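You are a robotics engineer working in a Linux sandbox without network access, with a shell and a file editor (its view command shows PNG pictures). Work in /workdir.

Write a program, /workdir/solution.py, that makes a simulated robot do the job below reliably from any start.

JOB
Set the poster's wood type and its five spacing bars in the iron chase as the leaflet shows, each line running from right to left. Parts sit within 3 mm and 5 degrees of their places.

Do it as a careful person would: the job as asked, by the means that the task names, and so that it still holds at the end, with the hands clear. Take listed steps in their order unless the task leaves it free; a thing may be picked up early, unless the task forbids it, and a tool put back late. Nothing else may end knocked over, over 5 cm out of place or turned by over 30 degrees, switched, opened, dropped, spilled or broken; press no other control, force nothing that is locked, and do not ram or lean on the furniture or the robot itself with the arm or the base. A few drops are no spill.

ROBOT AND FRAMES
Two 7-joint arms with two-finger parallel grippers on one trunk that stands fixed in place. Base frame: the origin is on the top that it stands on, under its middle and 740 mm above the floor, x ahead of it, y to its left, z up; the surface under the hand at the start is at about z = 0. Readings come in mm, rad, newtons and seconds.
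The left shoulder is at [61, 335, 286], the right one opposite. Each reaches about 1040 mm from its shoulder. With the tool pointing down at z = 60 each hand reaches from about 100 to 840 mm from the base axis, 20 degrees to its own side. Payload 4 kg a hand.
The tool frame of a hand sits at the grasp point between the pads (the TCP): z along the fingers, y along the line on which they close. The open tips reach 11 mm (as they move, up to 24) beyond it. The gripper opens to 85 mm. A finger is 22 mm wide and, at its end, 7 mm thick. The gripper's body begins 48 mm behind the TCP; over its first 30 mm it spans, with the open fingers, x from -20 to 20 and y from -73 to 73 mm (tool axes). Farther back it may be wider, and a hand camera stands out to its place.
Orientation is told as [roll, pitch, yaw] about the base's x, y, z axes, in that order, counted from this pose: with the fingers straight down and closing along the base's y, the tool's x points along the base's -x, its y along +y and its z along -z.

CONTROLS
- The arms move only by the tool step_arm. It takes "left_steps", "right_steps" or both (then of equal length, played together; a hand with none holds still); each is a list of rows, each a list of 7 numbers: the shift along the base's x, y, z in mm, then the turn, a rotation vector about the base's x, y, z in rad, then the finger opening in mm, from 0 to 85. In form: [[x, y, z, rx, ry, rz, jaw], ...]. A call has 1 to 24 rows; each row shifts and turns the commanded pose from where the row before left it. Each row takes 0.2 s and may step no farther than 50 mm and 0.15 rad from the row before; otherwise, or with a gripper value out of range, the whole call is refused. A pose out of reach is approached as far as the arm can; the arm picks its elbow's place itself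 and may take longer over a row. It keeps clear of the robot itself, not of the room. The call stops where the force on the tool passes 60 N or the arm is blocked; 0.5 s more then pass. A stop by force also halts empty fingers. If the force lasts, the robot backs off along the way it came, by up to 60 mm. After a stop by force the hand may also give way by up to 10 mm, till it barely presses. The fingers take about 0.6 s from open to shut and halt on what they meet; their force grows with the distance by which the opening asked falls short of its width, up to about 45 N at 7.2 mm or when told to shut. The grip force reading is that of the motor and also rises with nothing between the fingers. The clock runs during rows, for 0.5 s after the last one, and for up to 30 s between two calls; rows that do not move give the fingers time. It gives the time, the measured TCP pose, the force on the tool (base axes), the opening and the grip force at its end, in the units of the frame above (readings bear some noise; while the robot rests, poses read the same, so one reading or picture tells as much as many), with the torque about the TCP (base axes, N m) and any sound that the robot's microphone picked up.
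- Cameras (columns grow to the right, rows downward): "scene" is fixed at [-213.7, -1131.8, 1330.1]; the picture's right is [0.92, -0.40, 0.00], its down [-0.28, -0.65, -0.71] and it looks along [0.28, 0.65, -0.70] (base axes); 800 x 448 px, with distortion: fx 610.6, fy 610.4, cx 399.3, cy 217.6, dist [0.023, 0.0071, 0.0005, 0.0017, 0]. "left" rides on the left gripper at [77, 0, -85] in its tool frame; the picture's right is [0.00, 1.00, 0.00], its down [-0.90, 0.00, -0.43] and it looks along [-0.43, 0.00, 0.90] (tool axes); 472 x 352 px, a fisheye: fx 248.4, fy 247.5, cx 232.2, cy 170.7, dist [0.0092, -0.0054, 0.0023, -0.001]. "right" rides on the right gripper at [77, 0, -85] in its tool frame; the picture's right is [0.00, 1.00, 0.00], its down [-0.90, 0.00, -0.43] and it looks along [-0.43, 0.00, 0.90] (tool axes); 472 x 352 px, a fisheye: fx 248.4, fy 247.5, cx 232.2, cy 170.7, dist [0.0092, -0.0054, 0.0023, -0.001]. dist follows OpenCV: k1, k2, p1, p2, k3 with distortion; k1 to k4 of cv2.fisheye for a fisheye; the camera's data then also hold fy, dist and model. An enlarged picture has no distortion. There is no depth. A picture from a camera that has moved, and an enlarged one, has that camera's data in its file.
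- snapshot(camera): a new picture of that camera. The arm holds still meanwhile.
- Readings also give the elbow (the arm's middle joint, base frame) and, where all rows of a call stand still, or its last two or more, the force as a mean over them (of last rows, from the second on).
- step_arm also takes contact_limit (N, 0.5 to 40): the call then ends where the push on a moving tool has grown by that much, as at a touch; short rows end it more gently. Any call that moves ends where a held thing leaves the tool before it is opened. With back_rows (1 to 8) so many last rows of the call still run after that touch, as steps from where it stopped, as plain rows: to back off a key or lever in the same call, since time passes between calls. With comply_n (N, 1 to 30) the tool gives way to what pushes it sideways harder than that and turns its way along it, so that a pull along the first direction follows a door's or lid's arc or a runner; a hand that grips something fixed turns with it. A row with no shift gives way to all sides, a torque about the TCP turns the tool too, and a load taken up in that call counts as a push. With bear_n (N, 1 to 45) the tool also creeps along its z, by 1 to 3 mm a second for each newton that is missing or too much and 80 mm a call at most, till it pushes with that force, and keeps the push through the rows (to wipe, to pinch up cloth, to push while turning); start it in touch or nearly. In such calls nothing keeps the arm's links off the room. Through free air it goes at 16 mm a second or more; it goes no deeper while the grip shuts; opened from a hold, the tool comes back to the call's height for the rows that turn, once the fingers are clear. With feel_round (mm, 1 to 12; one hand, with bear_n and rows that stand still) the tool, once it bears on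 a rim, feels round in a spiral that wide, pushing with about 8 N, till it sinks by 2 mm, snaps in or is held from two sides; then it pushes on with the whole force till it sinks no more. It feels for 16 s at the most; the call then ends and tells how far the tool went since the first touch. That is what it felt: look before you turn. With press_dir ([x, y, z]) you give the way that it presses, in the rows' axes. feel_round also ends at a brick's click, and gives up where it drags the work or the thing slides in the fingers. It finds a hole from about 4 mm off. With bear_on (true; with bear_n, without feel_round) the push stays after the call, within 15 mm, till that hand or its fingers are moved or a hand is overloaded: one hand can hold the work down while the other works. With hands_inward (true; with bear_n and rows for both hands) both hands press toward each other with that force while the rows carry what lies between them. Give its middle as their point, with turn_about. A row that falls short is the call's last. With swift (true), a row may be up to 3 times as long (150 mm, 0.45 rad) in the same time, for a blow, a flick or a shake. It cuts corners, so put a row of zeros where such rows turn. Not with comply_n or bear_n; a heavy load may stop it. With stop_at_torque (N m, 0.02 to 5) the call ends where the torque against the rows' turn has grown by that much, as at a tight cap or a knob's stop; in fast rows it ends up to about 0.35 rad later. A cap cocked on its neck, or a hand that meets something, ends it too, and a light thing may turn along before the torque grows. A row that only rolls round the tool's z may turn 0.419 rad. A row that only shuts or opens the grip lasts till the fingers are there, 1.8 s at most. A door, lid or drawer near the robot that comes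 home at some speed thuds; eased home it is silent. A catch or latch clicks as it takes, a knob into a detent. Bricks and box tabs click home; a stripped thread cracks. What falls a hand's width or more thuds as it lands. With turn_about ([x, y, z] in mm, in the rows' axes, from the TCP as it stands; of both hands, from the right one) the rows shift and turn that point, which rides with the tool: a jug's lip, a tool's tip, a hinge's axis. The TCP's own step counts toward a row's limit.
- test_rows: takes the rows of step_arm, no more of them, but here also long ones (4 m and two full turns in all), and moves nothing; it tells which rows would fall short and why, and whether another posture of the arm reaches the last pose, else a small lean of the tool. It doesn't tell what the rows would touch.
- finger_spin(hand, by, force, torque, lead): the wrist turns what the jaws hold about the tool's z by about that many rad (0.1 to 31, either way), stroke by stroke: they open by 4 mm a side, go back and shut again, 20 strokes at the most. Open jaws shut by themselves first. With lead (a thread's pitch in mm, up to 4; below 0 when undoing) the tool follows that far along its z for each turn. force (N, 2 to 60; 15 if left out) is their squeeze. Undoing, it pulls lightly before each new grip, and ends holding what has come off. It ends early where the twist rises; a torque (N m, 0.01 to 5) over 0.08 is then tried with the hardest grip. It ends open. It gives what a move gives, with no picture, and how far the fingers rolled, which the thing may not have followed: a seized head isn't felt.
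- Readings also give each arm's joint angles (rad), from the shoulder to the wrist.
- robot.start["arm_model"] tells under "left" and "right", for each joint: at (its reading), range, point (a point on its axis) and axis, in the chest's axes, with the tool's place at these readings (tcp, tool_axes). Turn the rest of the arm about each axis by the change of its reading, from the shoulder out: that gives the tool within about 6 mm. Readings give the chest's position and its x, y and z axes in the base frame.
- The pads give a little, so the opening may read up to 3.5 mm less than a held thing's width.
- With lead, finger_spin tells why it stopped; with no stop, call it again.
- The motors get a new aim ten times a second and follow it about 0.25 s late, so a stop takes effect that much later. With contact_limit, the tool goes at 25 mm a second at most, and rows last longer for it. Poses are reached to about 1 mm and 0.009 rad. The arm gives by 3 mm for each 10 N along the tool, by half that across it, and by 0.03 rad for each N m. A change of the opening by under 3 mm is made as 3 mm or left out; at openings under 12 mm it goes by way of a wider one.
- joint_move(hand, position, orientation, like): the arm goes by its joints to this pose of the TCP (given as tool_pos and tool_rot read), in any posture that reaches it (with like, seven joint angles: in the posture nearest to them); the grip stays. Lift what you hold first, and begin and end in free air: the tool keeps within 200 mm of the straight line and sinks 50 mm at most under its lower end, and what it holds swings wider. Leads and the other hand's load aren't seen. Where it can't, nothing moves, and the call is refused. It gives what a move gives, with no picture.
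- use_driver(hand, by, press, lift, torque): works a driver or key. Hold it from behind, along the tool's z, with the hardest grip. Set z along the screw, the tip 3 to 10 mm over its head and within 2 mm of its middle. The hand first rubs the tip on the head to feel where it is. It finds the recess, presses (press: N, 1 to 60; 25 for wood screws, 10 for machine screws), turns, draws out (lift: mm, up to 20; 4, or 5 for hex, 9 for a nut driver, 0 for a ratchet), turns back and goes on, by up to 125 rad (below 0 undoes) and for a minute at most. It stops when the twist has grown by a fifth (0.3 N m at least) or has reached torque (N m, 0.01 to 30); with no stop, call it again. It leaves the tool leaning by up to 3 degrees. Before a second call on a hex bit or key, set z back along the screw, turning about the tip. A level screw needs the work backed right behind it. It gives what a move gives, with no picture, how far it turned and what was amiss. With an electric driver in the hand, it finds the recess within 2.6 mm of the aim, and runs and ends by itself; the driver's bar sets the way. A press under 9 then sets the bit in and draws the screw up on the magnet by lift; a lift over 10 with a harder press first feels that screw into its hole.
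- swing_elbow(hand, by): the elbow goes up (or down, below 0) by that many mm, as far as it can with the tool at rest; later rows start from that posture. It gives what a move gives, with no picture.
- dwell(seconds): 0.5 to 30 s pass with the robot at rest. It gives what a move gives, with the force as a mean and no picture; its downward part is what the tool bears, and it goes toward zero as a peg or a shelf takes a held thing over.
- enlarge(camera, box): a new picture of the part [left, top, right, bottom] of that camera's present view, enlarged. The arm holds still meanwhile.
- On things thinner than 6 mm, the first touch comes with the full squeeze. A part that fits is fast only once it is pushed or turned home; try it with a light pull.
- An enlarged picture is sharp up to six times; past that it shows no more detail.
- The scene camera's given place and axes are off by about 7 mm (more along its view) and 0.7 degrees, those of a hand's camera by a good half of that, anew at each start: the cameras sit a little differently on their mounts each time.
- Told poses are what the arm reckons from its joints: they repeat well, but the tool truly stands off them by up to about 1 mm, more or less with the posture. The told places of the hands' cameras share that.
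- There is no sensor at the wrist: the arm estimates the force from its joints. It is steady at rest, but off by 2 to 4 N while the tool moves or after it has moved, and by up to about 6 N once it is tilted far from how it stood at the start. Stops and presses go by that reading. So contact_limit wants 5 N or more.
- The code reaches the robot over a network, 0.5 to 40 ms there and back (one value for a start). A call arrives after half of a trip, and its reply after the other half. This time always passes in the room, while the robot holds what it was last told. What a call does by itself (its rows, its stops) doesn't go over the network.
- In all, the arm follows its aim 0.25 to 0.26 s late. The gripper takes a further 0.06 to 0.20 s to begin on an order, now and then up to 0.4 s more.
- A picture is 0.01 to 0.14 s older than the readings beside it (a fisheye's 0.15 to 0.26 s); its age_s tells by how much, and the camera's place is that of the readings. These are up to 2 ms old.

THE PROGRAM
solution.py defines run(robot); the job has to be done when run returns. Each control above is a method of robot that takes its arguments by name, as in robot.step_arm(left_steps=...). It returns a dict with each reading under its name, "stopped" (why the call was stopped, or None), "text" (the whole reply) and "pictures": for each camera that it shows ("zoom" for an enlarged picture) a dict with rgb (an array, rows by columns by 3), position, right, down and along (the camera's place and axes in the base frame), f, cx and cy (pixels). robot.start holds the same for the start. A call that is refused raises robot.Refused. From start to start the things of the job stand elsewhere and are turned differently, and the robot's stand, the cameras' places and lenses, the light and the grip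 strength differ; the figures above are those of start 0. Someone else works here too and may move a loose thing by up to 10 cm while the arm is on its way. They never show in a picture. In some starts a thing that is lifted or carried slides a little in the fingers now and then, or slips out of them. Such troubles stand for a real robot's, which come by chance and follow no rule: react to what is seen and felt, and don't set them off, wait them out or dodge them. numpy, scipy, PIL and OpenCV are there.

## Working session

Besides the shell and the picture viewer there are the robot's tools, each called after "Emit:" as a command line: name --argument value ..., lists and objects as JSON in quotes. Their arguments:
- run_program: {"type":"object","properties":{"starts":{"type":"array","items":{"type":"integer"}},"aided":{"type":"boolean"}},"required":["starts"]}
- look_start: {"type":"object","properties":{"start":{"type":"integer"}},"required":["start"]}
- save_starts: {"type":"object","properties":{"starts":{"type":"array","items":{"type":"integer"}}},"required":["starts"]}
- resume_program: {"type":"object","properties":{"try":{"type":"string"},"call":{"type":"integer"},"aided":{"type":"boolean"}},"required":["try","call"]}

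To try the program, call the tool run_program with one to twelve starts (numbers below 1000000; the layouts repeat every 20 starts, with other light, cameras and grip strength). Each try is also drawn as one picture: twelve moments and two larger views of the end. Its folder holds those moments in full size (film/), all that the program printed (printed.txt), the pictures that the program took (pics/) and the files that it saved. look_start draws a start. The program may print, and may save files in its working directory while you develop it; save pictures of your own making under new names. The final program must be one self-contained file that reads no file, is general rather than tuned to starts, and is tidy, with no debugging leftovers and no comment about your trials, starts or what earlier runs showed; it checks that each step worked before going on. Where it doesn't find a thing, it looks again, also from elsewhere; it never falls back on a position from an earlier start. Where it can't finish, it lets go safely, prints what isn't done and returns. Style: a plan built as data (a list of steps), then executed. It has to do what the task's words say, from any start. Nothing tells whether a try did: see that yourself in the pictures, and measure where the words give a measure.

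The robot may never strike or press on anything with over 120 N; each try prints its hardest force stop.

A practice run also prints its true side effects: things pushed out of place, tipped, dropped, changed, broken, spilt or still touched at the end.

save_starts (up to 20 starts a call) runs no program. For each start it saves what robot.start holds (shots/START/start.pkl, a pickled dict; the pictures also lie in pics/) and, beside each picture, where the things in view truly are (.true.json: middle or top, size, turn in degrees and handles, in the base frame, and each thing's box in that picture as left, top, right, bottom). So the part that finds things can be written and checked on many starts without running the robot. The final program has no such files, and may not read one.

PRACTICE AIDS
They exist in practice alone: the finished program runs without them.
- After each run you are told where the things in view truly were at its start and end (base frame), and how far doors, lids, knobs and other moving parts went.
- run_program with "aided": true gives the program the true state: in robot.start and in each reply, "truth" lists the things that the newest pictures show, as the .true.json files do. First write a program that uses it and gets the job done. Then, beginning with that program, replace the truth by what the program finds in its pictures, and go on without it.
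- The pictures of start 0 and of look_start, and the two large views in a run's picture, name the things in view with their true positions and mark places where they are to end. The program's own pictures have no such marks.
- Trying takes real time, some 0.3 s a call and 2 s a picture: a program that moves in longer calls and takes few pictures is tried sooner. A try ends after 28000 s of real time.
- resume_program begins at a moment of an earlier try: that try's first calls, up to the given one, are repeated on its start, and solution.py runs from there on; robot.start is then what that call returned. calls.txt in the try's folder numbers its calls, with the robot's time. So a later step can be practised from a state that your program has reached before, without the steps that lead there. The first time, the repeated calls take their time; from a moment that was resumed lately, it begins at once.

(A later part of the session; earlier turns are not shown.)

```bash
cd /workdir && cat src/20_vision.py
```

```text
# ---------------------------------------------------------------- pictures

INK, BRINK, IRON, WOOD, CREASE = range(5)     # sorts of edges; a brink is ink against whatever lies behind the block


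class View:
    """A picture with the pose of its camera and the boxes of the gripper that stands in it."""

    def __init__(self, picture, pose, gripper=()):
        self.rgb = cv2.GaussianBlur(picture["rgb"].astype(np.float32), (0, 0), 0.7)
        self.pose, self.gripper = pose, list(gripper)
        self.focal = np.array([picture["f"], picture.get("fy", picture["f"])], float)
        self.centre = np.array([picture["cx"], picture["cy"]], float)
        self.fisheye = np.array(picture["dist"], float) if picture.get("model") == "fisheye" else None

    @property
    def eye(self):
        return self.pose[:3, 3]

    def project(self, points):
        local = (points - self.eye) @ self.pose[:3, :3]
        if self.fisheye is None:
            return local[..., :2] / np.maximum(local[..., 2:], 1) * self.focal + self.centre
        off_axis = np.maximum(np.linalg.norm(local[..., :2], axis=-1, keepdims=True), 1e-9)
        angle = np.arctan2(off_axis, local[..., 2:])
        bent = angle * (1 + sum(k * angle ** (2 * i + 2) for i, k in enumerate(self.fisheye)))
        return local[..., :2] / off_axis * bent * self.focal + self.centre

    def sample(self, pixels):
        pixels = pixels.astype(np.float32)
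        return cv2.remap(self.rgb, pixels[..., 0], pixels[..., 1], cv2.INTER_LINEAR, borderMode=cv2.BORDER_REPLICATE)

    def shows(self, points, boxes=(), margin=0.8):
        """Which points lie in the picture with no box between them and the camera."""
        pixels = self.project(points)
        seen = np.all((pixels > 4) & (pixels < np.array(self.rgb.shape[1::-1]) - 5), axis=-1)
        if self.fisheye is not None:
            seen &= np.linalg.norm((pixels - self.centre) / self.focal, axis=-1) < 0.95
        for pose, low, high in self.gripper + list(boxes):
            eye = (self.eye - pose[:3, 3]) @ pose[:3, :3]
            ray = (points - self.eye) @ pose[:3, :3] + 1e-9
            a, b = (low - margin - eye) / ray, (high + margin - eye) / ray
            enter, leave = np.minimum(a, b).max(axis=-1), np.maximum(a, b).min(axis=-1)
            seen &= ~((enter < leave) & (enter < 0.985) & (leave > 0))
        return seen

    def pixel_size(self, point):
        return float(np.linalg.norm(point - self.eye) / self.focal[0])


def warmth(rgb):
    """Wood is warm in light and shade alike; ink and iron are not."""
    return (rgb[..., 0] - rgb[..., 2]) / (rgb[..., 0] + rgb[..., 2] + 16)


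def inkiness(rgb):
    """High on ink, be it dark or glossy grey; low on wood."""
    return -np.log(np.clip(rgb[..., 0] - rgb[..., 2], 10, 90) + 15) - np.log(rgb[..., 0] + 30)


def redness(rgb):
    red, green, blue = np.moveaxis(np.log(rgb + 10), -1, 0)
    return (red + blue) / 2 - green


def along(start, end, spacing, margin):
    length = np.linalg.norm(end - start)
    count = max(1, int((length - 2 * margin) / spacing))
    inset = min(margin / length, 0.4)
    share = inset + (1 - 2 * inset) * (np.arange(count) + 0.5) / count
    return start + share[:, None] * (end - start), np.tile((end - start) / length, (count, 1))


def model_edges(kind, eye):
    """Samples on the edges seen from `eye` (part frame): points, directions, outward normals, sorts."""
    found = []

    def add(points, directions, outward, sort):
        found.append((points, directions, np.tile(outward, (len(points), 1)), np.full(len(points), sort)))

    x, y, z = SIZE[kind]
    low, high = np.array([-x / 2, -y / 2, 0]), np.array([x / 2, y / 2, z])
    spacing = 1.6 if kind in GLYPHS else 3.0
    for axis in range(3):
        for sides in ((0, 0), (0, 1), (1, 0), (1, 1)):
            start, outward, facing = low.copy(), np.zeros(3), 0
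            for other, side in zip(((axis + 1) % 3, (axis + 2) % 3), sides):
                start[other], outward[other] = (high if side else low)[other], 2 * side - 1
                facing += int((eye[other] - start[other]) * outward[other] > 0)
            if facing:
                end = start.copy()
                end[axis] = high[axis]
                sort = CREASE if facing == 2 else IRON if kind == "chase" else WOOD
                add(*along(start, end, spacing if high[axis] - low[axis] > 50 else 1.6, 1.5), outward, sort)
    if kind == "chase":
        ring = np.array([(1, 1), (-1, 1), (-1, -1), (1, -1)]) * CHASE_WELL / 2
        for a, b in zip(ring, np.roll(ring, -1, axis=0)):
            add(*along(np.r_[a, z], np.r_[b, z], spacing, 3), np.r_[-(a + b), 0], CREASE)
    for outline in GLYPHS.get(kind, ()) if eye[2] > TYPE_HEIGHT + 5 else ():
        for a, b in zip(np.array(outline, float), np.roll(outline, -1, axis=0)):
            outward = np.array([b[1] - a[1], a[0] - b[0], 0]) / np.linalg.norm(b - a)
            wall_seen = outward[:2] @ (eye[:2] - a) > 0
            top = TYPE_BODY if wall_seen else TYPE_HEIGHT
            points, directions = along(np.r_[a, top], np.r_[b, top], 1.2, 0.8)
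            beside = points + 0.9 * outward
            other = TYPE_BODY + TYPE_HEIGHT - top
            through = beside + (eye - beside) * ((other - top) / (eye[2] - top))
            free = ~inked(kind, through) & ~inked(kind, beside)
            on_block = wall_seen | np.all(np.abs(through[:, :2]) < high[:2] + 0.3, axis=1)
            for chosen, sort in ((free & on_block, INK), (free & ~on_block, BRINK)):
                add(points[chosen], directions[chosen], outward, sort)
    return [np.concatenate(column) for column in zip(*found)]


def joint_edges(kind, eye, riders):
    """The edges of a part, and those of the (kind, pose) `riders` that lie in it."""
    found = [model_edges(kind, eye)]
    for rider, pose in riders:
        points, directions, outward, sorts = model_edges(rider, carry(inverse(pose), eye))
        keep = sorts <= BRINK if rider in GLYPHS else sorts == WOOD
        turn = pose[:3, :3].T
        found.append((carry(pose, points[keep]), directions[keep] @ turn, outward[keep] @ turn, sorts[keep]))
    return [np.concatenate(column) for column in zip(*found)]


@dataclass
class Match:
    """Edge samples of a part, each with the pixel where the picture shows that edge."""
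    view: View
    points: np.ndarray
    directions: np.ndarray
    normals: np.ndarray
    pixels: np.ndarray
    weights: np.ndarray
    sorts: np.ndarray

    def misses(self, pose):
        return np.sum((self.view.project(carry(pose, self.points)) - self.pixels) * self.normals, axis=1)


def match_edges(view, kind, pose, radius, boxes=(), creases=True, riders=()):
    """Search across each model edge, up to `radius` pixels, for the step in colour that belongs there."""
    points, directions, outward, sorts = joint_edges(kind, carry(inverse(pose), view.eye), riders)
    keep = view.shows(carry(pose, points), boxes) & (creases | (sorts != CREASE))
    if keep.sum() < 8:
        return None
    points, directions, outward, sorts = points[keep], directions[keep], outward[keep], sorts[keep]
    pixels = view.project(carry(pose, points))
    tangents = view.project(carry(pose, points + 0.1 * directions)) - pixels
    tangents /= np.linalg.norm(tangents, axis=1, keepdims=True) + 1e-12
    normals = tangents[:, ::-1] * (1, -1)
    normals *= np.where(np.sum((view.project(carry(pose, points + 0.1 * outward)) - pixels) * normals, 1) < 0, -1, 1)[:, None]

    pad, shifts = 5, (-1.5, 0, 1.5) if kind in GLYPHS or riders else (-3, -1.5, 0, 1.5, 3)
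    steps = np.arange(-int(2 * radius) - pad, int(2 * radius) + pad + 1) / 2
    lines = pixels[:, None] + steps[:, None] * normals[:, None]
    profile = sum(view.sample(lines + shift * tangents[:, None]) for shift in shifts) / len(shifts)
    slope = np.linalg.norm(profile[:, 2:] - profile[:, :-2], axis=2)[:, pad - 2:2 - pad]
    inner, outer = profile[:, :-2 * pad], profile[:, 2 * pad:]
    warmer = warmth(inner) - warmth(outer)
    brighter = np.log((inner.sum(2) + 30) / (outer.sum(2) + 30))
    sort = sorts[:, None]
    wooden = np.clip((warmth(inner) - 0.06) / 0.08, 0, 1)
    stands_out = np.maximum(warmer / 0.04, brighter / 0.2)
    if kind == "short bar":
        stands_out = np.maximum(stands_out, (redness(inner) - redness(outer)) / 0.06)
    gate = np.select([sort <= BRINK, sort == IRON, sort == WOOD],
                     [(inkiness(inner) - inkiness(outer)) / 0.6, -brighter / 0.4, wooden * np.clip(0.3 + stands_out, 0, 1)],
                     0.6 if kind == "chase" else 0.6 * wooden).clip(0, 1)
    before, here, after = slope[:, :-2], slope[:, 1:-1], slope[:, 2:]
    contrast = here / (profile[:, pad:-pad].mean(2) + 40)
    strength = gate * np.clip((contrast - 0.012) / 0.1, 0, 1) * ((here >= before) & (here > after))
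    offsets = steps[pad:-pad]
    best = np.argmax(strength * contrast ** 0.3 * np.exp(-0.5 * (offsets / radius) ** 2), axis=1)
    at = np.arange(len(points)), best
    fraction = 0.25 * (before[at] - after[at]) / np.minimum(before[at] - 2 * here[at] + after[at], -1e-6)
    found = pixels + (offsets[best] + np.clip(fraction, -0.25, 0.25))[:, None] * normals
    return Match(view, points, directions, normals, found, strength[at], sorts)


@dataclass
class Fit:
    """`quality` is the share of the edges that the picture confirms."""
    pose: np.ndarray
    quality: float


def fit_part(view, kind, guess, spread, boxes=(), search=None, riders=()):
    """Refine a pose by its edges. `spread`: how far the guess may be off along and about the part's axes."""
    spread = np.array(spread, float)
    pivot = pose_of((0, 0, height_of(kind) / 2))
    pixel = view.pixel_size(guess[:3, 3])

    def posed(change):
        return guess @ pivot @ pose_of(change[:3], change[3:]) @ inverse(pivot)

    change = np.zeros(6)
    search = 2.5 * spread[:2].max() if search is None else search
    for share in (1, 0.6, 0.3, 0.15, 0, 0):
        radius = max(2.0, share * search / pixel)
        match = match_edges(view, kind, posed(change), radius, boxes, share < 0.5, riders)
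        if match is None:
            return Fit(guess, 0.0)
        base = match.misses(posed(change))
        slopes = np.stack([(match.misses(posed(change + 1e-4 * unit)) - base) / 1e-4 for unit in np.eye(6)], axis=1)
        step, scale = np.zeros(6), radius / 4
        for widen in (3, 2, 1, 1, 1):
            trust = match.weights / (1 + ((base + slopes @ step) / (widen * scale)) ** 2) / (3 * scale) ** 2
            step = -np.linalg.solve((slopes.T * trust) @ slopes + np.diag(spread ** -2.0),
                                    (slopes.T * trust) @ base + change / spread ** 2)
        change = change + step
    good = (np.abs(match.misses(posed(change))) < max(1.0, 0.42 / pixel)) * np.clip(3 * match.weights, 0, 1)

    def confirmed(telling):
        shares = [good[telling].sum() / max(telling.sum(), 15)]
        for axis in np.flatnonzero(spread[:2] > 2):
            across = telling & (np.abs(match.directions[:, 1 - axis]) > 0.5)
            shares.append(2 * good[across].sum() / max(across.sum(), 6))
        return float(min(shares))

    if kind == "chase" or (match.sorts == INK).sum() > 10:
        return Fit(posed(change), confirmed(match.sorts == (IRON if kind == "chase" else INK)))
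    return Fit(posed(change), max(confirmed(match.sorts == WOOD), confirmed(match.points[:, 2] == SIZE[kind][2])))


def fit_loose(view, kind, guess, spread, boxes=()):
    """Like fit_part, but tried from several places: a bar's ends and the chase's rims are easily mistaken."""
    if kind == "chase":
        shifts = [(x, y, 0) for x in (0, -9, 9) for y in (0, -9, 9)]
    else:
        shifts = np.outer((0,) if kind in GLYPHS else (0, -6, 6), np.eye(3)[np.argmax(SIZE[kind])])
    fits = [fit_part(view, kind, guess @ pose_of(shift), spread, boxes, search=5) for shift in shifts]
    return max(fits, key=lambda fit: round(fit.quality, 1))


def likeness(view, kind, pose, boxes=()):
    """How well the ink on a block's face agrees with this letter: a correlation, 1 at best."""
    x, y = (np.linspace(0.7 - size / 2, size / 2 - 0.7, int(size * 1.5)) for size in SIZE[kind][:2])
    face = np.stack(np.broadcast_arrays(x, y[:, None], TYPE_BODY), axis=-1)
    eye = carry(inverse(pose), view.eye)
    rays = (eye - face) / max(eye[2] - TYPE_BODY, 1) * (TYPE_HEIGHT - TYPE_BODY)
    expected = np.any([inked(kind, face + share * rays) for share in (0, 0.5, 1)], axis=0)
    shown = view.shows(carry(pose, face), boxes)
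    if min((shown & expected).sum(), (shown & ~expected).sum()) < 30:
        return 0.0
    return float(np.corrcoef(expected[shown], inkiness(view.sample(view.project(carry(pose, face))))[shown])[0, 1])
```

```bash
cd /workdir && cat src/30_detect.py src/40_arm.py
```

```text
# ---------------------------------------------------------------- finding things

WORK_AREA = (60, 560, -600, 600)


@dataclass(eq=False)
class Part:
    kind: str
    pose: np.ndarray
    searched: bool = False      # located from several close views

    @property
    def box(self):
        return box_of(self.kind, self.pose)

    @property
    def middle(self):
        return carry(self.pose, (0, 0, height_of(self.kind) / 2))


class TopView:
    """The pictures laid flat on a level plane, each place from the camera that is most nearly over it."""

    def __init__(self, views, area, z, cell):
        self.cell = cell
        self.x, self.y = np.meshgrid(np.arange(area[0], area[1], cell), np.arange(area[2], area[3], cell))
        points = np.stack([self.x, self.y, np.full(self.x.shape, z)], axis=-1)
        self.rgb = np.zeros(points.shape, np.float32)
        slant = np.full(self.x.shape, np.inf)
        for view in views:
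            own = np.linalg.norm(points[..., :2] - view.eye[:2], axis=-1) / (view.eye[2] - z)
            better = view.shows(points, margin=3) & (own < slant)
            self.rgb[better], slant[better] = view.sample(view.project(points))[better], own[better]
        self.seen = np.isfinite(slant)

    def search(self, feature, template, half, angles, floor, least):
        """Peaks (score, x, y, yaw) of the correlation with a turned template; it is NaN where it doesn't care."""
        feature = np.where(self.seen, feature, np.median(feature[self.seen]) if self.seen.any() else 0).astype(np.float32)
        reach = int(np.hypot(*half) / self.cell) + 1
        fine = (np.arange(2 * (2 * reach + 1)) - 2 * reach - 0.5) * self.cell / 2
        grid = np.stack(np.meshgrid(fine, fine), axis=-1)
        best, best_yaw = np.zeros_like(feature), np.zeros_like(feature)
        for yaw in angles:
            local = grid @ level(0, 0, 0, yaw)[:2, :2]
            values = template(local).astype(np.float32)
            window = np.all(np.abs(local) < half, axis=-1) & np.isfinite(values)
            values = np.where(window, values - values[window].mean(), 0)
            kernel, window = (cv2.resize(k.astype(np.float32), None, fx=0.5, fy=0.5, interpolation=cv2.INTER_AREA)
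                              for k in (values, window))
            mean, square = (cv2.filter2D(f, -1, window / window.sum()) for f in (feature, feature ** 2))
            scatter = np.sqrt((np.maximum(square - mean ** 2, 0) + floor ** 2) * window.sum())
            score = cv2.filter2D(feature, -1, kernel / np.linalg.norm(kernel)) / scatter
            best_yaw[score > best] = yaw
            best = np.maximum(best, score)
        peaks = (best == cv2.dilate(best, np.ones((7, 7)))) & (best > least)
        return sorted(zip(best[peaks].tolist(), self.x[peaks], self.y[peaks], best_yaw[peaks].tolist()), reverse=True)


def turns(step, full=360):
    return np.radians(np.arange(0, full, step))


def inside(points, half_x, half_y):
    return (np.abs(points[..., 0]) < half_x) & (np.abs(points[..., 1]) < half_y)


def woodiness(rgb):
    return np.log(np.maximum(rgb[..., 0] - rgb[..., 2], 0) + 15)


def find_board(views):
    """The pose of the board that everything lies on, or None."""
    x, y, z = np.array(SIZE["board"]) / (2, 2, 1)
    top = TopView(views, WORK_AREA, z, 6)
    peaks = top.search(woodiness(top.rgb), lambda p: np.where(inside(p, x - 14, y - 14), np.nan, inside(p, x, y)),
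                       (x + 14, y + 14), turns(1, 180), 0.05, 0.4)
    return level(*peaks[0][1:3], 0, peaks[0][3]) if peaks else None


def find_chase(views, z):
    """The chase's pose, with the top of the poster away from the robot, or None."""
    top = TopView(views, WORK_AREA, z + SIZE["chase"][2], 4)
    x, y = np.array(SIZE["chase"][:2]) / 2
    peaks = top.search(-np.log(top.rgb[..., 0] + 30),
                       lambda p: np.where(inside(p, x - 15, y - 15), np.nan, inside(p, x, y)),
                       (x + 12, y + 12), turns(3, 180), 0.1, 0.45)
    for _, px, py, yaw in peaks[:3]:
        guess = level(px, py, z, yaw - np.pi)
        fit = fit_loose(best_view(views, "chase", guess), "chase", guess, (5, 5, 6, 0.01, 0.01, 0.04))
        if fit.quality > 0.6:
            return fit.pose
    return None


def candidates(views, area, z):
    """Rough (score, kind, pose) guesses of the upright type and the bars in an area."""
    found = []
    top = TopView(views, area, z + TYPE_HEIGHT - 1, 2)
    for kind in GLYPHS:
        half = (max(SIZE[kind][0] / 2 + 1, 10), TYPE_LENGTH / 2 + 2)
        angles = turns(7.5, 180 if kind in SYMMETRIC else 360)
        peaks = top.search(inkiness(top.rgb), lambda p: inked(kind, p), half, angles, 0.2, 0.58)
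        found += [(score, kind, level(x, y, z, yaw)) for score, x, y, yaw in peaks[:40]]
    top = TopView(views, area, z + BAR - 3, 2.5)
    for kind, feature in (("short bar", redness(top.rgb)), ("long bar", woodiness(top.rgb))):
        x, y = np.array(SIZE[kind][:2]) / 2 + 1
        peaks = top.search(feature, lambda p: inside(p, x, y), (x + 9, y + 9), turns(2.5, 180), 0.02, 0.62)
        found += [(score, kind, level(x, y, z, yaw)) for score, x, y, yaw in peaks[:15]]
    return found


def best_view(views, kind, pose):
    """The picture that shows the most of a part from the steepest angle."""
    corners = corners_of(box_of(kind, pose))
    points = np.vstack([corners, (corners + corners.mean(0)) / 2])

    def merit(view):
        return view.shows(points).mean() - 0.3 * np.linalg.norm(view.eye[:2] - pose[:2, 3]) / view.eye[2]

    return max(views, key=merit)


def find_parts(views, ground, known=(), rise=2.0):
    """The parts that lie on the box `ground`, or up to about `rise` higher, other than the `known` boxes."""
    corners = corners_of(ground)
    (x0, y0, _), (x1, y1, z) = corners.min(0) - 30, corners.max(0) + (30, 30, 0)
    rated = []
    for score, kind, guess in candidates(views, (x0, x1, y0, y1), z):
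        if (inside(carry(inverse(ground[0]), guess[:3, 3]), *ground[2][:2])
                and not any(overlap(box_of(kind, guess), box, -4) for box in known)):
            spread = (3, 3, rise, 0.003, 0.003, 0.07 if kind in GLYPHS else 0.03)
            view = best_view(views, kind, guess)
            fit = fit_loose(view, kind, guess, spread)
            if kind in GLYPHS:
                score = likeness(view, kind, fit.pose)
            if fit.quality > 0.55 and score + fit.quality > (1.55 if kind in GLYPHS else 1.33):
                rated.append((2 * score + fit.quality, Part(kind, fit.pose)))
    parts = []
    for _, part in sorted(rated, key=lambda pair: -pair[0]):
        if not any(overlap(part.box, other.box, -3) for other in parts):
            parts.append(part)
    return parts


# ---------------------------------------------------------------- the arms

UPPER_ARM, FOREARM, HAND_LENGTH = 421.0, 314.0, 310.0
WRIST_NEAREST, WRIST_FARTHEST = 250.0, 720.0
STEEPEST = np.radians(79)       # with the upper arm upright, the shoulder's joints lose their bearings
ROLL_MARGIN = 0.4               # kept from the ends of the wrist's roll
OPEN = 85.0


class Trouble(Exception):
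    """A step didn't go as planned; the job looks again and carries on from what it finds."""


def camera_pose(picture):
    pose = pose_of(picture["position"])
    pose[:3, :3] = Rotation.from_matrix(np.array([picture[axis] for axis in ("right", "down", "along")]).T).as_matrix()
    return pose


def raised(pose, by):
    return pose_of((0, 0, by)) @ pose


def at_least(pose, height):
    return raised(pose, max(0.0, height - pose[2, 3]))


@dataclass
class Shot:
    """A picture and the state of the arm that took it."""
    arm: "Arm"
    picture: dict
    tool: np.ndarray
    opening: float

    def view(self):
        return View(self.picture, self.tool @ self.arm.mount, gripper_boxes(self.tool, self.opening))


class Arm:
    """One arm. Its tool pose is as the robot tells it: z up along the fingers, y the closing line."""

    def __init__(self, robot, side):
        self.robot, self.side = robot, side
        start = robot.start
        self.read(start)
        self.shoulder = (np.array(start["chest position"])
                         + np.array(start["arm_model"][side]["point"][1]) @ np.array(start["chest axes"]))
        self.lens = start["pictures"][side]
        self.mount = inverse(self.tool) @ camera_pose(self.lens)
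        self.aim, self.jaw = self.tool.copy(), OPEN
        self.holding = None         # the grip by which it holds a part
        self.lost = None            # a part that slipped out, as it was then
        self.cramped = False
        self.home = {key: start[f"{side}_{name}"]
                     for key, name in (("position", "tool_pos"), ("orientation", "tool_rot"), ("like", "joint angles"))}

    def read(self, reply):
        self.tool = pose_of(reply[f"{self.side}_tool_pos"])
        self.tool[:3, :3] = Rotation.from_euler("xyz", reply[f"{self.side}_tool_rot"]).as_matrix()
        self.opening = reply[f"{self.side}_opening"]
        self.elbow = np.array(reply[f"{self.side}_elbow"])

    def wrist(self, tool):
        return carry(tool, (0, 0, HAND_LENGTH)) - self.shoulder

    def heading(self, tool):
        return np.arctan2(*self.wrist(tool)[1::-1])

    def roll(self, tool):
        """How far the wrist is rolled from the one end of its range."""
        return (self.heading(tool) - yaw_of(tool)) % (2 * np.pi)

    @staticmethod
    def spans(height):
        """The least and the greatest level distance of the wrist from the shoulder, at this height over it."""
        nearest, farthest = (np.sqrt(max(limit ** 2 - height ** 2, 0)) for limit in (WRIST_NEAREST, WRIST_FARTHEST))
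        drop = UPPER_ARM * np.sin(STEEPEST) - height
        steep = UPPER_ARM * np.cos(STEEPEST) + np.sqrt(FOREARM ** 2 - drop ** 2) if drop < FOREARM else 0
        return max(nearest, steep), farthest

    def reaches(self, *tools):
        for tool in tools:
            wrist = self.wrist(tool)
            nearest, farthest = self.spans(wrist[2])
            if not (nearest <= np.hypot(*wrist[:2]) <= farthest and ROLL_MARGIN < self.roll(tool) < 2 * np.pi - ROLL_MARGIN):
                return False
        return True

    def within_reach(self, tool):
        """The pose, shifted level toward or away from the shoulder as far as is needed to reach it."""
        wrist = self.wrist(tool)
        span, (nearest, farthest) = np.hypot(*wrist[:2]), self.spans(wrist[2])
        return pose_of((*(wrist[:2] * (np.clip(span, nearest - 2, farthest + 2) / span - 1)), 0)) @ tool

    def looking_from(self, eye, yaw, pitch=0.0):
        """A pose that puts the camera at `eye`, leaning sideways as little as the reach allows."""
        poses = [level(*eye, yaw) @ pose_of(turn=(lean, 0, 0)) @ pose_of(turn=(0, pitch, 0)) @ pose_of(-self.mount[:3, 3])
                 for lean in (0, 0.1, -0.1, 0.2, -0.2, 0.3, -0.3, 0.4, -0.4)]
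        return min(poses, key=lambda pose: round(np.linalg.norm(self.within_reach(pose) - pose)))

    def path(self, start, target, pace, turn_step):
        """Poses from the start to the target, turning the way that the wrist allows."""
        start_yaw, yaw = (self.heading(pose) - self.roll(pose) for pose in (start, target))
        leans = [turn_of(inverse(level(0, 0, 0, yaw_of(pose))) @ pose) for pose in (start, target)]
        shift = target[:3, 3] - start[:3, 3]
        swing = abs(yaw - start_yaw) + np.linalg.norm(leans[1] - leans[0])
        count = int(max(np.linalg.norm(shift) / pace, swing / turn_step)) + 1
        return [self.within_reach(level(*(start[:3, 3] + s * shift), start_yaw + s * (yaw - start_yaw))
                                  @ pose_of(turn=leans[0] + s * (leans[1] - leans[0])))
                for s in np.arange(1, count + 1) / count]

    def rows_through(self, targets, pace, turn_step=0.14):
        """The rows that lead from the present aim through the targets, and the pose that they end in."""
        rows, aim = [], self.aim
        for target in targets:
            for pose in self.path(aim, target, pace, turn_step):
                shift, turn = pose[:3, 3] - aim[:3, 3], turn_of(pose @ inverse(aim))
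                pieces = int(np.linalg.norm(shift) / (pace + 14)) + 1
                rows += [[float(v) for v in (*shift / pieces, *turn / pieces, self.jaw)]] * pieces
                aim = pose
        return rows, aim

    def can_follow(self, *targets):
        """Ask the robot whether the arm, as it stands, could go through these poses."""
        rows, _ = self.rows_through(targets, 200, 0.7)
        try:
            return len(rows) <= 24 and "every row is in reach" in self.robot.test_rows(**{f"{self.side}_steps": rows})["text"]
        except self.robot.Refused:
            return False

    def send(self, rows, **options):
        reply = self.robot.step_arm(**{f"{self.side}_steps": rows}, **options)
        self.read(reply)
        return reply

    def move(self, *targets, pace=35.0, touch=None, rest=0, again=True):
        """Go through the targets. False where a touch of `touch` newtons ended the move."""
        rows, self.aim = self.rows_through(targets, pace)
        rows += [[0] * 6 + [self.jaw]] * rest
        stopped = None
        while rows and not stopped:
            stopped = self.send(rows[:24], **({"contact_limit": touch} if touch else {}))["stopped"]
            rows = rows[24:]
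        miss = self.tool[:3, 3] - self.aim[:3, 3]
        twist = turn_of(self.tool @ inverse(self.aim))
        arrived = not stopped and np.linalg.norm(miss) < 3 and np.linalg.norm(twist) < 0.03
        if arrived:
            self.aim[:3, :3] = pose_of(turn=0.3 * twist)[:3, :3] @ self.aim[:3, :3]
            self.aim[:3, 3] += 0.35 * miss
        else:
            self.aim = self.tool.copy()
        self.check_hold()
        if arrived or touch:
            return arrived
        if again and not stopped:
            return self.move(targets[-1], pace=min(pace, 15), rest=2, again=False)
        self.cramped = not stopped
        raise Trouble(f"the {self.side} arm didn't get there: {stopped or 'it fell short'}")

    def settle(self, target, tolerance=0.3):
        """Correct the pose till the readings are on the target, or as near as the joints go."""
        for _ in range(4):
            if np.linalg.norm((self.tool - target)[:2, 3]) < tolerance and abs(wrap(yaw_of(self.tool) - yaw_of(target))) < 0.008:
                break
            self.move(target)

    def lift_elbow(self):
        """The elbow drifts sideways as the arm moves about; bring it back over the line to the wrist."""
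        across = np.cross(self.wrist(self.tool), (0, 0, 1))
        if abs((self.elbow - self.shoulder) @ across) > 60 * np.linalg.norm(across):
            self.read(self.robot.swing_elbow(hand=self.side, by=200))
            self.check_hold()

    def unwind(self):
        """Go back to the posture that the arm began in, after it got into one that cramps it."""
        self.cramped = False
        try:
            self.read(self.robot.joint_move(hand=self.side, **self.home))
        except self.robot.Refused:
            return
        self.aim = self.tool.copy()

    def travel(self, target, height):
        """Go to a pose with the TCP no lower than `height` on the way, and come to rest there."""
        target = self.within_reach(target)
        up, over = at_least(self.aim, height), at_least(target, height)
        stops = [pose for pose, near in ((up, self.aim), (over, target)) if pose[2, 3] - near[2, 3] > 1]
        self.move(*stops, target, rest=2)
        self.lift_elbow()

    def set_jaw(self, opening):
        self.jaw = float(np.clip(opening, 0, OPEN))
        self.send([[0] * 6 + [self.jaw]] * 2)

    def check_hold(self):
        if self.holding and self.opening < self.jaw + 1.5:
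            self.lost, self.holding = Part(self.holding.kind, self.tool @ inverse(self.holding.hold)), None
            raise Trouble(f"the {self.lost.kind} slipped out of the fingers")

    def let_go(self, by=6.0):
        self.holding = None
        self.set_jaw(self.opening + by)

    def shoot(self, points=None):
        """Take a picture: the whole view, or the part of it that holds these points."""
        if points is None:
            picture = self.robot.snapshot(camera=self.side)["pictures"][self.side]
        else:
            pixels = View(self.lens, self.tool @ self.mount).project(points)
            size = np.array(self.lens["rgb"].shape[1::-1])
            low = np.clip(pixels.min(0), 0, size - 40)
            high = np.clip(pixels.max(0), low + 40, size)
            picture = self.robot.enlarge(camera=self.side, box=[int(v) for v in (*low, *high)])["pictures"]["zoom"]
        return Shot(self, picture, self.tool.copy(), self.opening)


def around(kind, pose, margin):
    """Points that frame a part, for an enlarged picture."""
    _, low, high = box_of(kind, pose)
    spans = [np.linspace(low[i] - margin, high[i] + margin, 3) for i in (0, 1)]
    return carry(pose, [(x, y, z) for x in spans[0] for y in spans[1] for z in (0, high[2])])
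```

```bash
cd /workdir && cat src/50_bench.py dev/tail.py dev/lib.py dev/log.sh dev/ed.py
```

```text
# ---------------------------------------------------------------- the plan


@dataclass(eq=False)
class Step:
    """One part and its place in the chase. `toward` points to where it is to close up."""
    kind: str
    x: float
    y: float
    toward: tuple
    bias: float = 0.0           # type keeps a little to the right, to leave room for the line's last block

    def __str__(self):
        return f"{self.kind} at ({self.x:.0f}, {self.y:.0f})"

    @property
    def slot(self):
        return level(self.x, self.y, CHASE_FLOOR)


def line_of_type(text, y):
    """The blocks of one line, from right to left."""
    steps, edge = [], SIZE["long bar"][0] / 2
    for index, kind in enumerate(text):
        steps.append(Step(kind, edge - TYPE_WIDTH[kind] / 2, y, (1, 0), 0.3 + 0.15 * index))
        edge -= TYPE_WIDTH[kind] + GAP
    return steps


SIDE_X, END_Y = (np.array(CHASE_WELL) - BAR) / 2 - GAP
LINE_Y = END_Y / 2
PLAN = [
    Step("short bar", SIDE_X, 0, (1, 0)),
    Step("short bar", -SIDE_X, 0, (-1, 0)),
    Step("long bar", 0, END_Y, (0, 1)),
    Step("long bar", 0, -END_Y, (0, -1)),
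    *line_of_type("ATELIER", LINE_Y),
    Step("long bar", 0, 0, (0, 1)),
    *line_of_type("OUVERT!", -LINE_Y),
]

# ---------------------------------------------------------------- what is known of the bench

TYPE_DEPTH, BAR_DEPTH = 8.5, 11.0   # how far the tips reach down a part's sides when it is set
STANDOFF = 17.0                 # room for a finger between a bar and its place
CLEARANCE = 10.0                # between a carried part and the tops of the rest


@dataclass
class Grip:
    """A hold on a part: the tool's pose in the part's frame, and the width between the pads."""
    arm: Arm
    kind: str
    hold: np.ndarray
    width: float


def hold_for(kind, axis, sign, depth, shift=0.0, lean=0.0, up=(0, 0, 1)):
    """A hold that closes along one of the part's axes, from as near to `up` as that allows, then leaned."""
    half = np.array(SIZE[kind]) / 2
    if axis == 2:
        half[2] = height_of(kind) / 2
    closing = sign * np.eye(3)[axis]
    side = np.cross(closing, up) / np.linalg.norm(np.cross(closing, up))
    tool = pose_of(half * (0, 0, 1) + shift * sign * side)
    tool[:3, :3] = np.column_stack([side, closing, np.cross(side, closing)]) @ pose_of(turn=(0, lean, 0))[:3, :3]
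    surface = np.min(half / np.maximum(np.abs(tool[:3, 2]), 1e-6))
    return tool @ pose_of((0, 0, surface - depth + tip_reach(2 * half[axis]))), 2 * half[axis]


def rests_of(kind):
    """The ways to put a part down on a level top: upright, then type also on its sides and ends."""
    turns = [(0, 0, 0)] + ([(0, 1, 0), (0, -1, 0), (1, 0, 0), (-1, 0, 0)] if kind in GLYPHS else [])
    poses = [pose_of(turn=np.array(turn) * np.pi / 2) @ pose_of((0, 0, -height_of(kind) / 2)) for turn in turns]
    return [raised(pose, -corners_of(box_of(kind, pose))[:, 2].min()) for pose in poses]


class Bench:
    """Where everything is, and what room that leaves for a hand."""

    def __init__(self):
        self.chase = None
        self.board = None
        self.loose = []
        self.placed = {}            # step -> pose in the chase's frame

    @property
    def board_z(self):
        return self.chase[2, 3]

    @property
    def ground(self):
        return Part("board", level(*self.board[:2, 3], self.board_z - SIZE["board"][2], yaw_of(self.board)))

    def parts(self):
        return [Part(step.kind, self.chase @ pose) for step, pose in self.placed.items()] + self.loose

    def chase_boxes(self, without=None):
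        return rim_boxes(self.chase) + [box_of(step.kind, self.chase @ pose) for step, pose in self.placed.items()
                                        if step is not without]

    def boxes(self, without=None):
        return self.chase_boxes() + [part.box for part in self.loose if part is not without]

    def solids(self, without=None):
        """All boxes, with the chase's floor, the board and the bench top under them."""
        _, low, high = box_of("chase", self.chase)
        return self.boxes(without) + [(self.chase, low, np.r_[high[:2], CHASE_FLOOR]), self.ground.box,
                                      (self.ground.pose, np.array([-900, -600, -30]), np.array([900, 600, 0]))]

    def missing(self):
        """The kinds of the parts that are neither set nor known to lie anywhere."""
        return list(Counter(step.kind for step in PLAN) - Counter(part.kind for part in self.parts()))

    def stands_on_board(self, part):
        in_chase = inside(carry(inverse(self.chase), part.middle), *np.array(CHASE_WELL) / 2)
        return tilt_of(part.pose) < 0.1 and abs(part.pose[2, 3] - self.board_z) < 4 and not in_chase

    def error(self, step):
        """How far a set part is from its place, as a share of what the job allows."""
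        pose = self.placed[step]
        return max(np.linalg.norm(pose[:2, 3] - (step.x, step.y)) / 3, abs(wrap(yaw_of(pose), np.pi)) / np.radians(5))

    def room_for(self, step):
        """The X of the nearest set faces to the left and to the right of a place, and the kind on the left."""
        left, right, kind = -CHASE_WELL[0] / 2, CHASE_WELL[0] / 2, None
        for other, pose in self.placed.items():
            if abs(other.y - step.y) < SIZE[other.kind][1] / 2:
                half = SIZE[other.kind][0] / 2
                if other.x > step.x:
                    right = min(right, pose[0, 3] - half)
                elif pose[0, 3] + half > left:
                    left, kind = pose[0, 3] + half, other.kind
        return left, right, kind

    def clear_height(self, below=24.0):
        """The TCP's height at which what hangs this far below it clears everything."""
        tops = [corners_of(part.box)[:, 2].max() for part in self.loose]
        return max(tops + [self.board_z + CHASE_FLOOR + TYPE_HEIGHT]) + CLEARANCE + below

    def free_for(self, tool, openings, without=None):
        """Whether the hand has room at this pose. Its bulk also keeps off whatever stands round the board."""
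        bulk = carry(inverse(self.ground.pose), np.vstack([corners_of(box) for box in wrist_boxes(tool)]))
        if np.any(np.abs(bulk[:, :2]) - np.array(SIZE["board"][:2]) / 2 > 15 + 0.7 * bulk[:, 2:]):
            return False
        solids = [(box, corners_of(box)) for box in self.solids(without)]
        solids = [(box, corners.min(0) - 1, corners.max(0) + 1) for box, corners in solids]
        for own in [box for opening in openings for box in gripper_boxes(tool, opening)] + wrist_boxes(tool):
            corners = corners_of(own)
            if any(np.all((corners.min(0) < high) & (corners.max(0) > low)) and overlap(own, box, 1.0)
                   for box, low, high in solids):
                return False
        return True

    def free_spots(self, part):
        """Level poses on the board where this part has room all round, the roomiest first."""
        half = np.array(SIZE[part.kind][:2]) / 2
        footprint = np.outer(np.linspace(-1, 1, 9), np.eye(3)[np.argmax(half)] * (half.max() - half.min()))
        x, y = np.meshgrid(np.arange(*WORK_AREA[:2], 20.0), np.arange(*WORK_AREA[2:], 20.0))
        middles = np.stack([x.ravel(), y.ravel(), np.full(x.size, self.board_z)], axis=1)
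        rated = []
        for yaw in yaw_of(self.chase) + np.arange(4) * np.pi / 2:
            points = middles[:, None] + carry(level(0, 0, 0, yaw), footprint)
            room = np.min(np.array(SIZE["board"][:2]) / 2 + 12 - np.abs(carry(inverse(self.board), points)[..., :2]), axis=2)
            for pose, low, high in self.boxes(part) + [box_of("chase", self.chase)]:
                corners = corners_of((pose, low, high))
                beyond = np.maximum(corners.min(0) - points, points - corners.max(0))[..., :2]
                room = np.minimum(room, np.linalg.norm(np.maximum(beyond, 0), axis=2))
            room = room.min(axis=1) - half.min()
            rated += [(room[i], level(*middles[i], yaw)) for i in np.argsort(-room)[:25] if room[i] > 20]
        return [spot for _, spot in sorted(rated, key=lambda pair: -round(pair[0] / 10))]

    def can_take(self, part, grip):
        tool = part.pose @ grip.hold
        return grip.arm.reaches(tool, raised(tool, 40)) and self.free_for(tool, (grip.width, grip.width + 10), part)

    def setting_grips(self, arm, step, part):
        """The grips by which this arm takes a part straight to its place, each with its cost."""
        kind = step.kind
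        # The pads must not stand out to the right of a narrow block, where its neighbour is.
        shift = min(0.0, (SIZE[kind][0] - PAD_WIDTH) / 2 - 1.5) if kind in GLYPHS else 0.0
        for sign in (1, -1):
            grip = Grip(arm, kind, *hold_for(kind, int(kind != "short bar"), sign,
                                             TYPE_DEPTH if kind in GLYPHS else BAR_DEPTH, shift))
            put = self.chase @ step.slot @ grip.hold
            stand = self.chase @ pose_of((*(-STANDOFF * np.array(step.toward)), 0)) @ step.slot @ grip.hold
            if arm.reaches(put, raised(put, 40), stand) and self.can_take(part, grip):
                stretch = max(np.linalg.norm(arm.wrist(tool)) for tool in (part.pose @ grip.hold, put))
                yield stretch + 80 * (sign < 0), grip

    def moving_grips(self, arm, part):
        """The grips by which this arm can lift a part however it lies: for each way in, the firmest."""
        up = part.pose[2, :3]
        shifts = (0, -4, 4, -8, 8) if part.kind in GLYPHS else (0, -25, 25, -50, 50)
        for lean in (0, 0.15, -0.15, 0.3, -0.3, 0.45, -0.45, 0.6, -0.6, 0.8, -0.8, 0.95, -0.95):
            for axis, sign in product((1, 0, 2), (1, -1)):
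                if SIZE[part.kind][axis] < 60 and abs(up[axis]) < 0.72:
                    grips = (Grip(arm, part.kind, *hold_for(part.kind, axis, sign, depth, shift, lean, up))
                             for depth, shift in product((13, 10, 7.5, 5.5, 3.5), shifts))
                    yield from islice((grip for grip in grips if self.can_take(part, grip)), 1)

    def can_put(self, grip, spot, part):
        tool = spot @ grip.hold
        return (tilt_of(tool) < 1.15 and grip.arm.reaches(tool, raised(tool, 40))
                and self.free_for(tool, (grip.width + 10,), part))




# ---- development logging
import pickle, traceback, time as _time
_LOG = open("dev.txt", "w")
_SHOTS, _FITS = [], []
def _say(*a):
    print(*a, file=_LOG, flush=True)
def _p(T):
    return "[%.1f %.1f %.1f | %.1f %.1f %.1f]" % (*T[:3, 3], *np.degrees(turn_of(T)))
_CLK = [0.0, 0]
_fit0 = fit_part
def fit_part(view, kind, guess, spread, boxes=(), search=None, **kw):
    import sys
    f = _fit0(view, kind, guess, spread, boxes, search, **kw)
    fr = sys._getframe(1)
    while fr.f_code.co_name in ("fit_loose", "<listcomp>"): fr = fr.f_back
    who = fr.f_code.co_name
    if who not in ("find_parts", "find_chase", "find_tumbled") and not who.startswith("<"):
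        _FITS.append(dict(who=who, kind=kind, guess=guess, spread=spread, boxes=list(boxes), pose=f.pose, q=f.quality, shot=len(_SHOTS) - 1, cam=view.pose, riders=kw.get('riders', ()), call=_CLK[1]))
        if who != "inspect" or f.quality < 0.75:
            _say("   fit", who, kind, "shot", len(_SHOTS) - 1, "q%.2f" % f.quality, _p(inverse(guess) @ f.pose))
    return f
_send0, _shoot0 = Arm.send, Arm.shoot
def _send(self, rows, **o):
    r = _send0(self, rows, **o); _CLK[0] = r["clock"]; _CLK[1] += 1
    F = np.array(r[self.side + "_ft_force"])
    if r["stopped"] or np.linalg.norm(F) > 5:
        _say("   send", _CLK[1], self.side, _p(self.tool), "F", F, "open", self.opening, (r["stopped"] or "")[:110])
    extra = [l for l in r["text"].splitlines() if not l.startswith(("left_", "right_", "clock", "chest", "stopped", "left joints", "right joints"))]
    if extra: _say("   text", _CLK[1], extra)
    return r
def _shoot(self, points=None):
    s = _shoot0(self, points); _CLK[1] += 1
    _SHOTS.append(dict(side=self.side, picture={k: v for k, v in s.picture.items() if k != "rgb"}, tool=s.tool, opening=s.opening, mount=self.mount, call=_CLK[1], elbow=self.elbow))
    return s
Arm.send, Arm.shoot = _send, _shoot
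def _wrap(name):
    f0 = getattr(Job, name)
    def f(self, *a, **k):
        def d(x):
            return x.side if isinstance(x, Arm) else f"{x.kind}{_p(x.pose)}" if isinstance(x, Part) else f"{x.arm.side}{_p(x.hold)}" if isinstance(x, Grip) else _p(x) if isinstance(x, np.ndarray) and x.shape == (4, 4) else str(x)[:60]
        if name != "list_parts": _say(f"t={_CLK[0]:.0f} c={_CLK[1]}", name, *[d(x) for x in a])
        try:
            r = f0(self, *a, **k)
        except Trouble as e:
            _say("   TROUBLE", name, e); raise
        if name == "inspect":
            _say("   set:", " ".join("%s(%.1f,%.1f,%.1f)" % (s.kind[0] if len(s.kind) > 1 else s.kind, p[0, 3] - s.x, p[1, 3] - s.y, np.degrees(wrap(yaw_of(p), np.pi))) for s, p in self.placed.items()), "elbow", a[0].elbow)
        if name == "list_parts":
            _say("   parts", len(self.loose), " ".join("%s(%.0f,%.0f,%.0f,%.0f)" % (p.kind, *p.pose[:3, 3], np.degrees(yaw_of(p.pose))) for p in self.loose))
        if name == "calibrate":
            _say("   mount", _p(a[0].mount), "chase", _p(self.chase))
        if name == "seat":
            s = a[0]; _say("   seat", _p(inverse(self.slot(s)) @ self.placed[s]))
        return r
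    setattr(Job, name, f)
for _n in ("calibrate", "list_parts", "survey", "work_on", "take", "put_down", "inspect", "seat", "push_home", "recover", "correct", "turn_over", "lift_out"):
    if hasattr(Job, _n): _wrap(_n)
_run0 = run
def run(robot):
    t0 = _time.time()
    try:
        _run0(robot)
    except Exception:
        _say(traceback.format_exc()); print(traceback.format_exc()[-400:])
    _say("END t=%.0f calls=%d real=%.0f" % (_CLK[0], _CLK[1], _time.time() - t0))
    pickle.dump(dict(shots=_SHOTS, fits=_FITS), open("dev.pkl", "wb"))
import pickle, json, sys, glob, os
for f in sorted(x[:-3] for x in os.listdir('/workdir/src') if x.endswith('.py')): exec(compile(open(f'/workdir/src/{f}.py').read(),f,'exec'))
np.set_printoptions(suppress=True,precision=2,linewidth=170)
def told(p):
    T=np.eye(4); T[:3,:3]=Rotation.from_matrix(np.array([p['right'],p['down'],p['along']]).T).as_matrix(); T[:3,3]=p['position']; return T
def toolpose(l):
    T=np.eye(4); T[:3,:3]=Rotation.from_euler('xyz',l['rot']).as_matrix(); T[:3,3]=l['pos']; return T
def draw(view,items,K=2,boxes=(),im=None):
    if im is None: im=cv2.resize(view.rgb.astype(np.uint8),None,fx=K,fy=K,interpolation=cv2.INTER_CUBIC)
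    for kind,pose in items:
        P,_,_,S=model_edges(kind,carry(inverse(pose),view.eye)); W=carry(pose,P); k=view.shows(W,boxes)
        for u,s in zip(view.project(W[k]),S[k]):
            cv2.circle(im,tuple((((u+.5)*K-.5)*16).astype(int).tolist()),14,[(0,255,0),(0,255,255),(255,0,255),(0,80,255),(255,255,0)][s],-1,cv2.LINE_AA,4)
    return im
def sheet(ims,n,path='/tmp/a.png'):
    h=max(i.shape[0] for i in ims); w=max(i.shape[1] for i in ims)
    out=np.zeros((h*((len(ims)+n-1)//n),w*n,3),np.uint8)
    for k,i in enumerate(ims): out[k//n*h:k//n*h+i.shape[0],k%n*w:k%n*w+i.shape[1]]=i
    cv2.imwrite(path,out[...,::-1])
class Run:
    def __init__(self,d):
        self.d=d if os.path.isdir(d) else glob.glob(f'/workdir/runs/{d}*')[0]
        D=pickle.load(open(self.d+'/dev.pkl','rb')); self.shots,self.fits=D['shots'],D['fits']
        self.files=[f for f in sorted(glob.glob(self.d+'/pics/*.png'),key=lambda f:int(os.path.basename(f).split('_')[0])) if not os.path.basename(f).startswith('000')]
    def view(self,i,mount=None):
        s=self.shots[i]; p=dict(s['picture']); p['rgb']=cv2.imread(self.files[i])[...,::-1]
        return View(p,s['tool']@(s['mount'] if mount is None else mount),gripper_boxes(s['tool'],s['opening']))
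    def mount(self,side): return [s['mount'] for s in self.shots if s['side']==side][-1]
    def show(self,ids,K=1,n=4,path='/tmp/a.png'):
        ims=[]
        for i in ids:
            v=self.view(i); im=cv2.resize(v.rgb.astype(np.uint8),None,fx=K,fy=K,interpolation=cv2.INTER_CUBIC)
            for f in self.fits:
                if f['shot']==i: im=draw(v,[(f['kind'],f['pose'])],K,f['boxes'],im)
            cv2.putText(im,str(i),(4,18),0,.6,(255,255,255),2); ims.append(im)
        sheet(ims,n,path)
TRUE=[("short bar",285,296),("short bar",285,-152),("long bar",385,128),("long bar",433,128),("long bar",180,-272),("L",250,-217),("A",250,-285),("V",250,-353),("O",327,-217),("T",327,-285),("R",327,-353),("E",404,-217),("I",404,-285),("R",250,363),("E",250,431),("E",327,363),("T",327,431),("U",404,363),("!",404,431)]
def best_views(views,k,g,n=1): return [best_view(views,k,g)]
def survey_views(R,n=6): return [R.view(i,R.mount(R.shots[i]['side'])) for i in range(n)]
#!/bin/bash
# compact log: dev/log.sh RUNPREFIX [grep pattern]
f=$(ls -d /workdir/runs/$1*|head -1)/dev.txt
sed 's/stopped in row.*/STOP/; s/ elbow.*//; s/-0\.0 /0 /g; s/ 0\.0 / 0 /g; s/fit //' $f | grep -E "${2:-.}" | cut -c1-${3:-170}
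def sub(f,a,b):
    f='/workdir/src/'+f if '/' not in f else f
    s=open(f).read(); assert s.count(a)==1,(f,a,s.count(a)); open(f,'w').write(s.replace(a,b))
```

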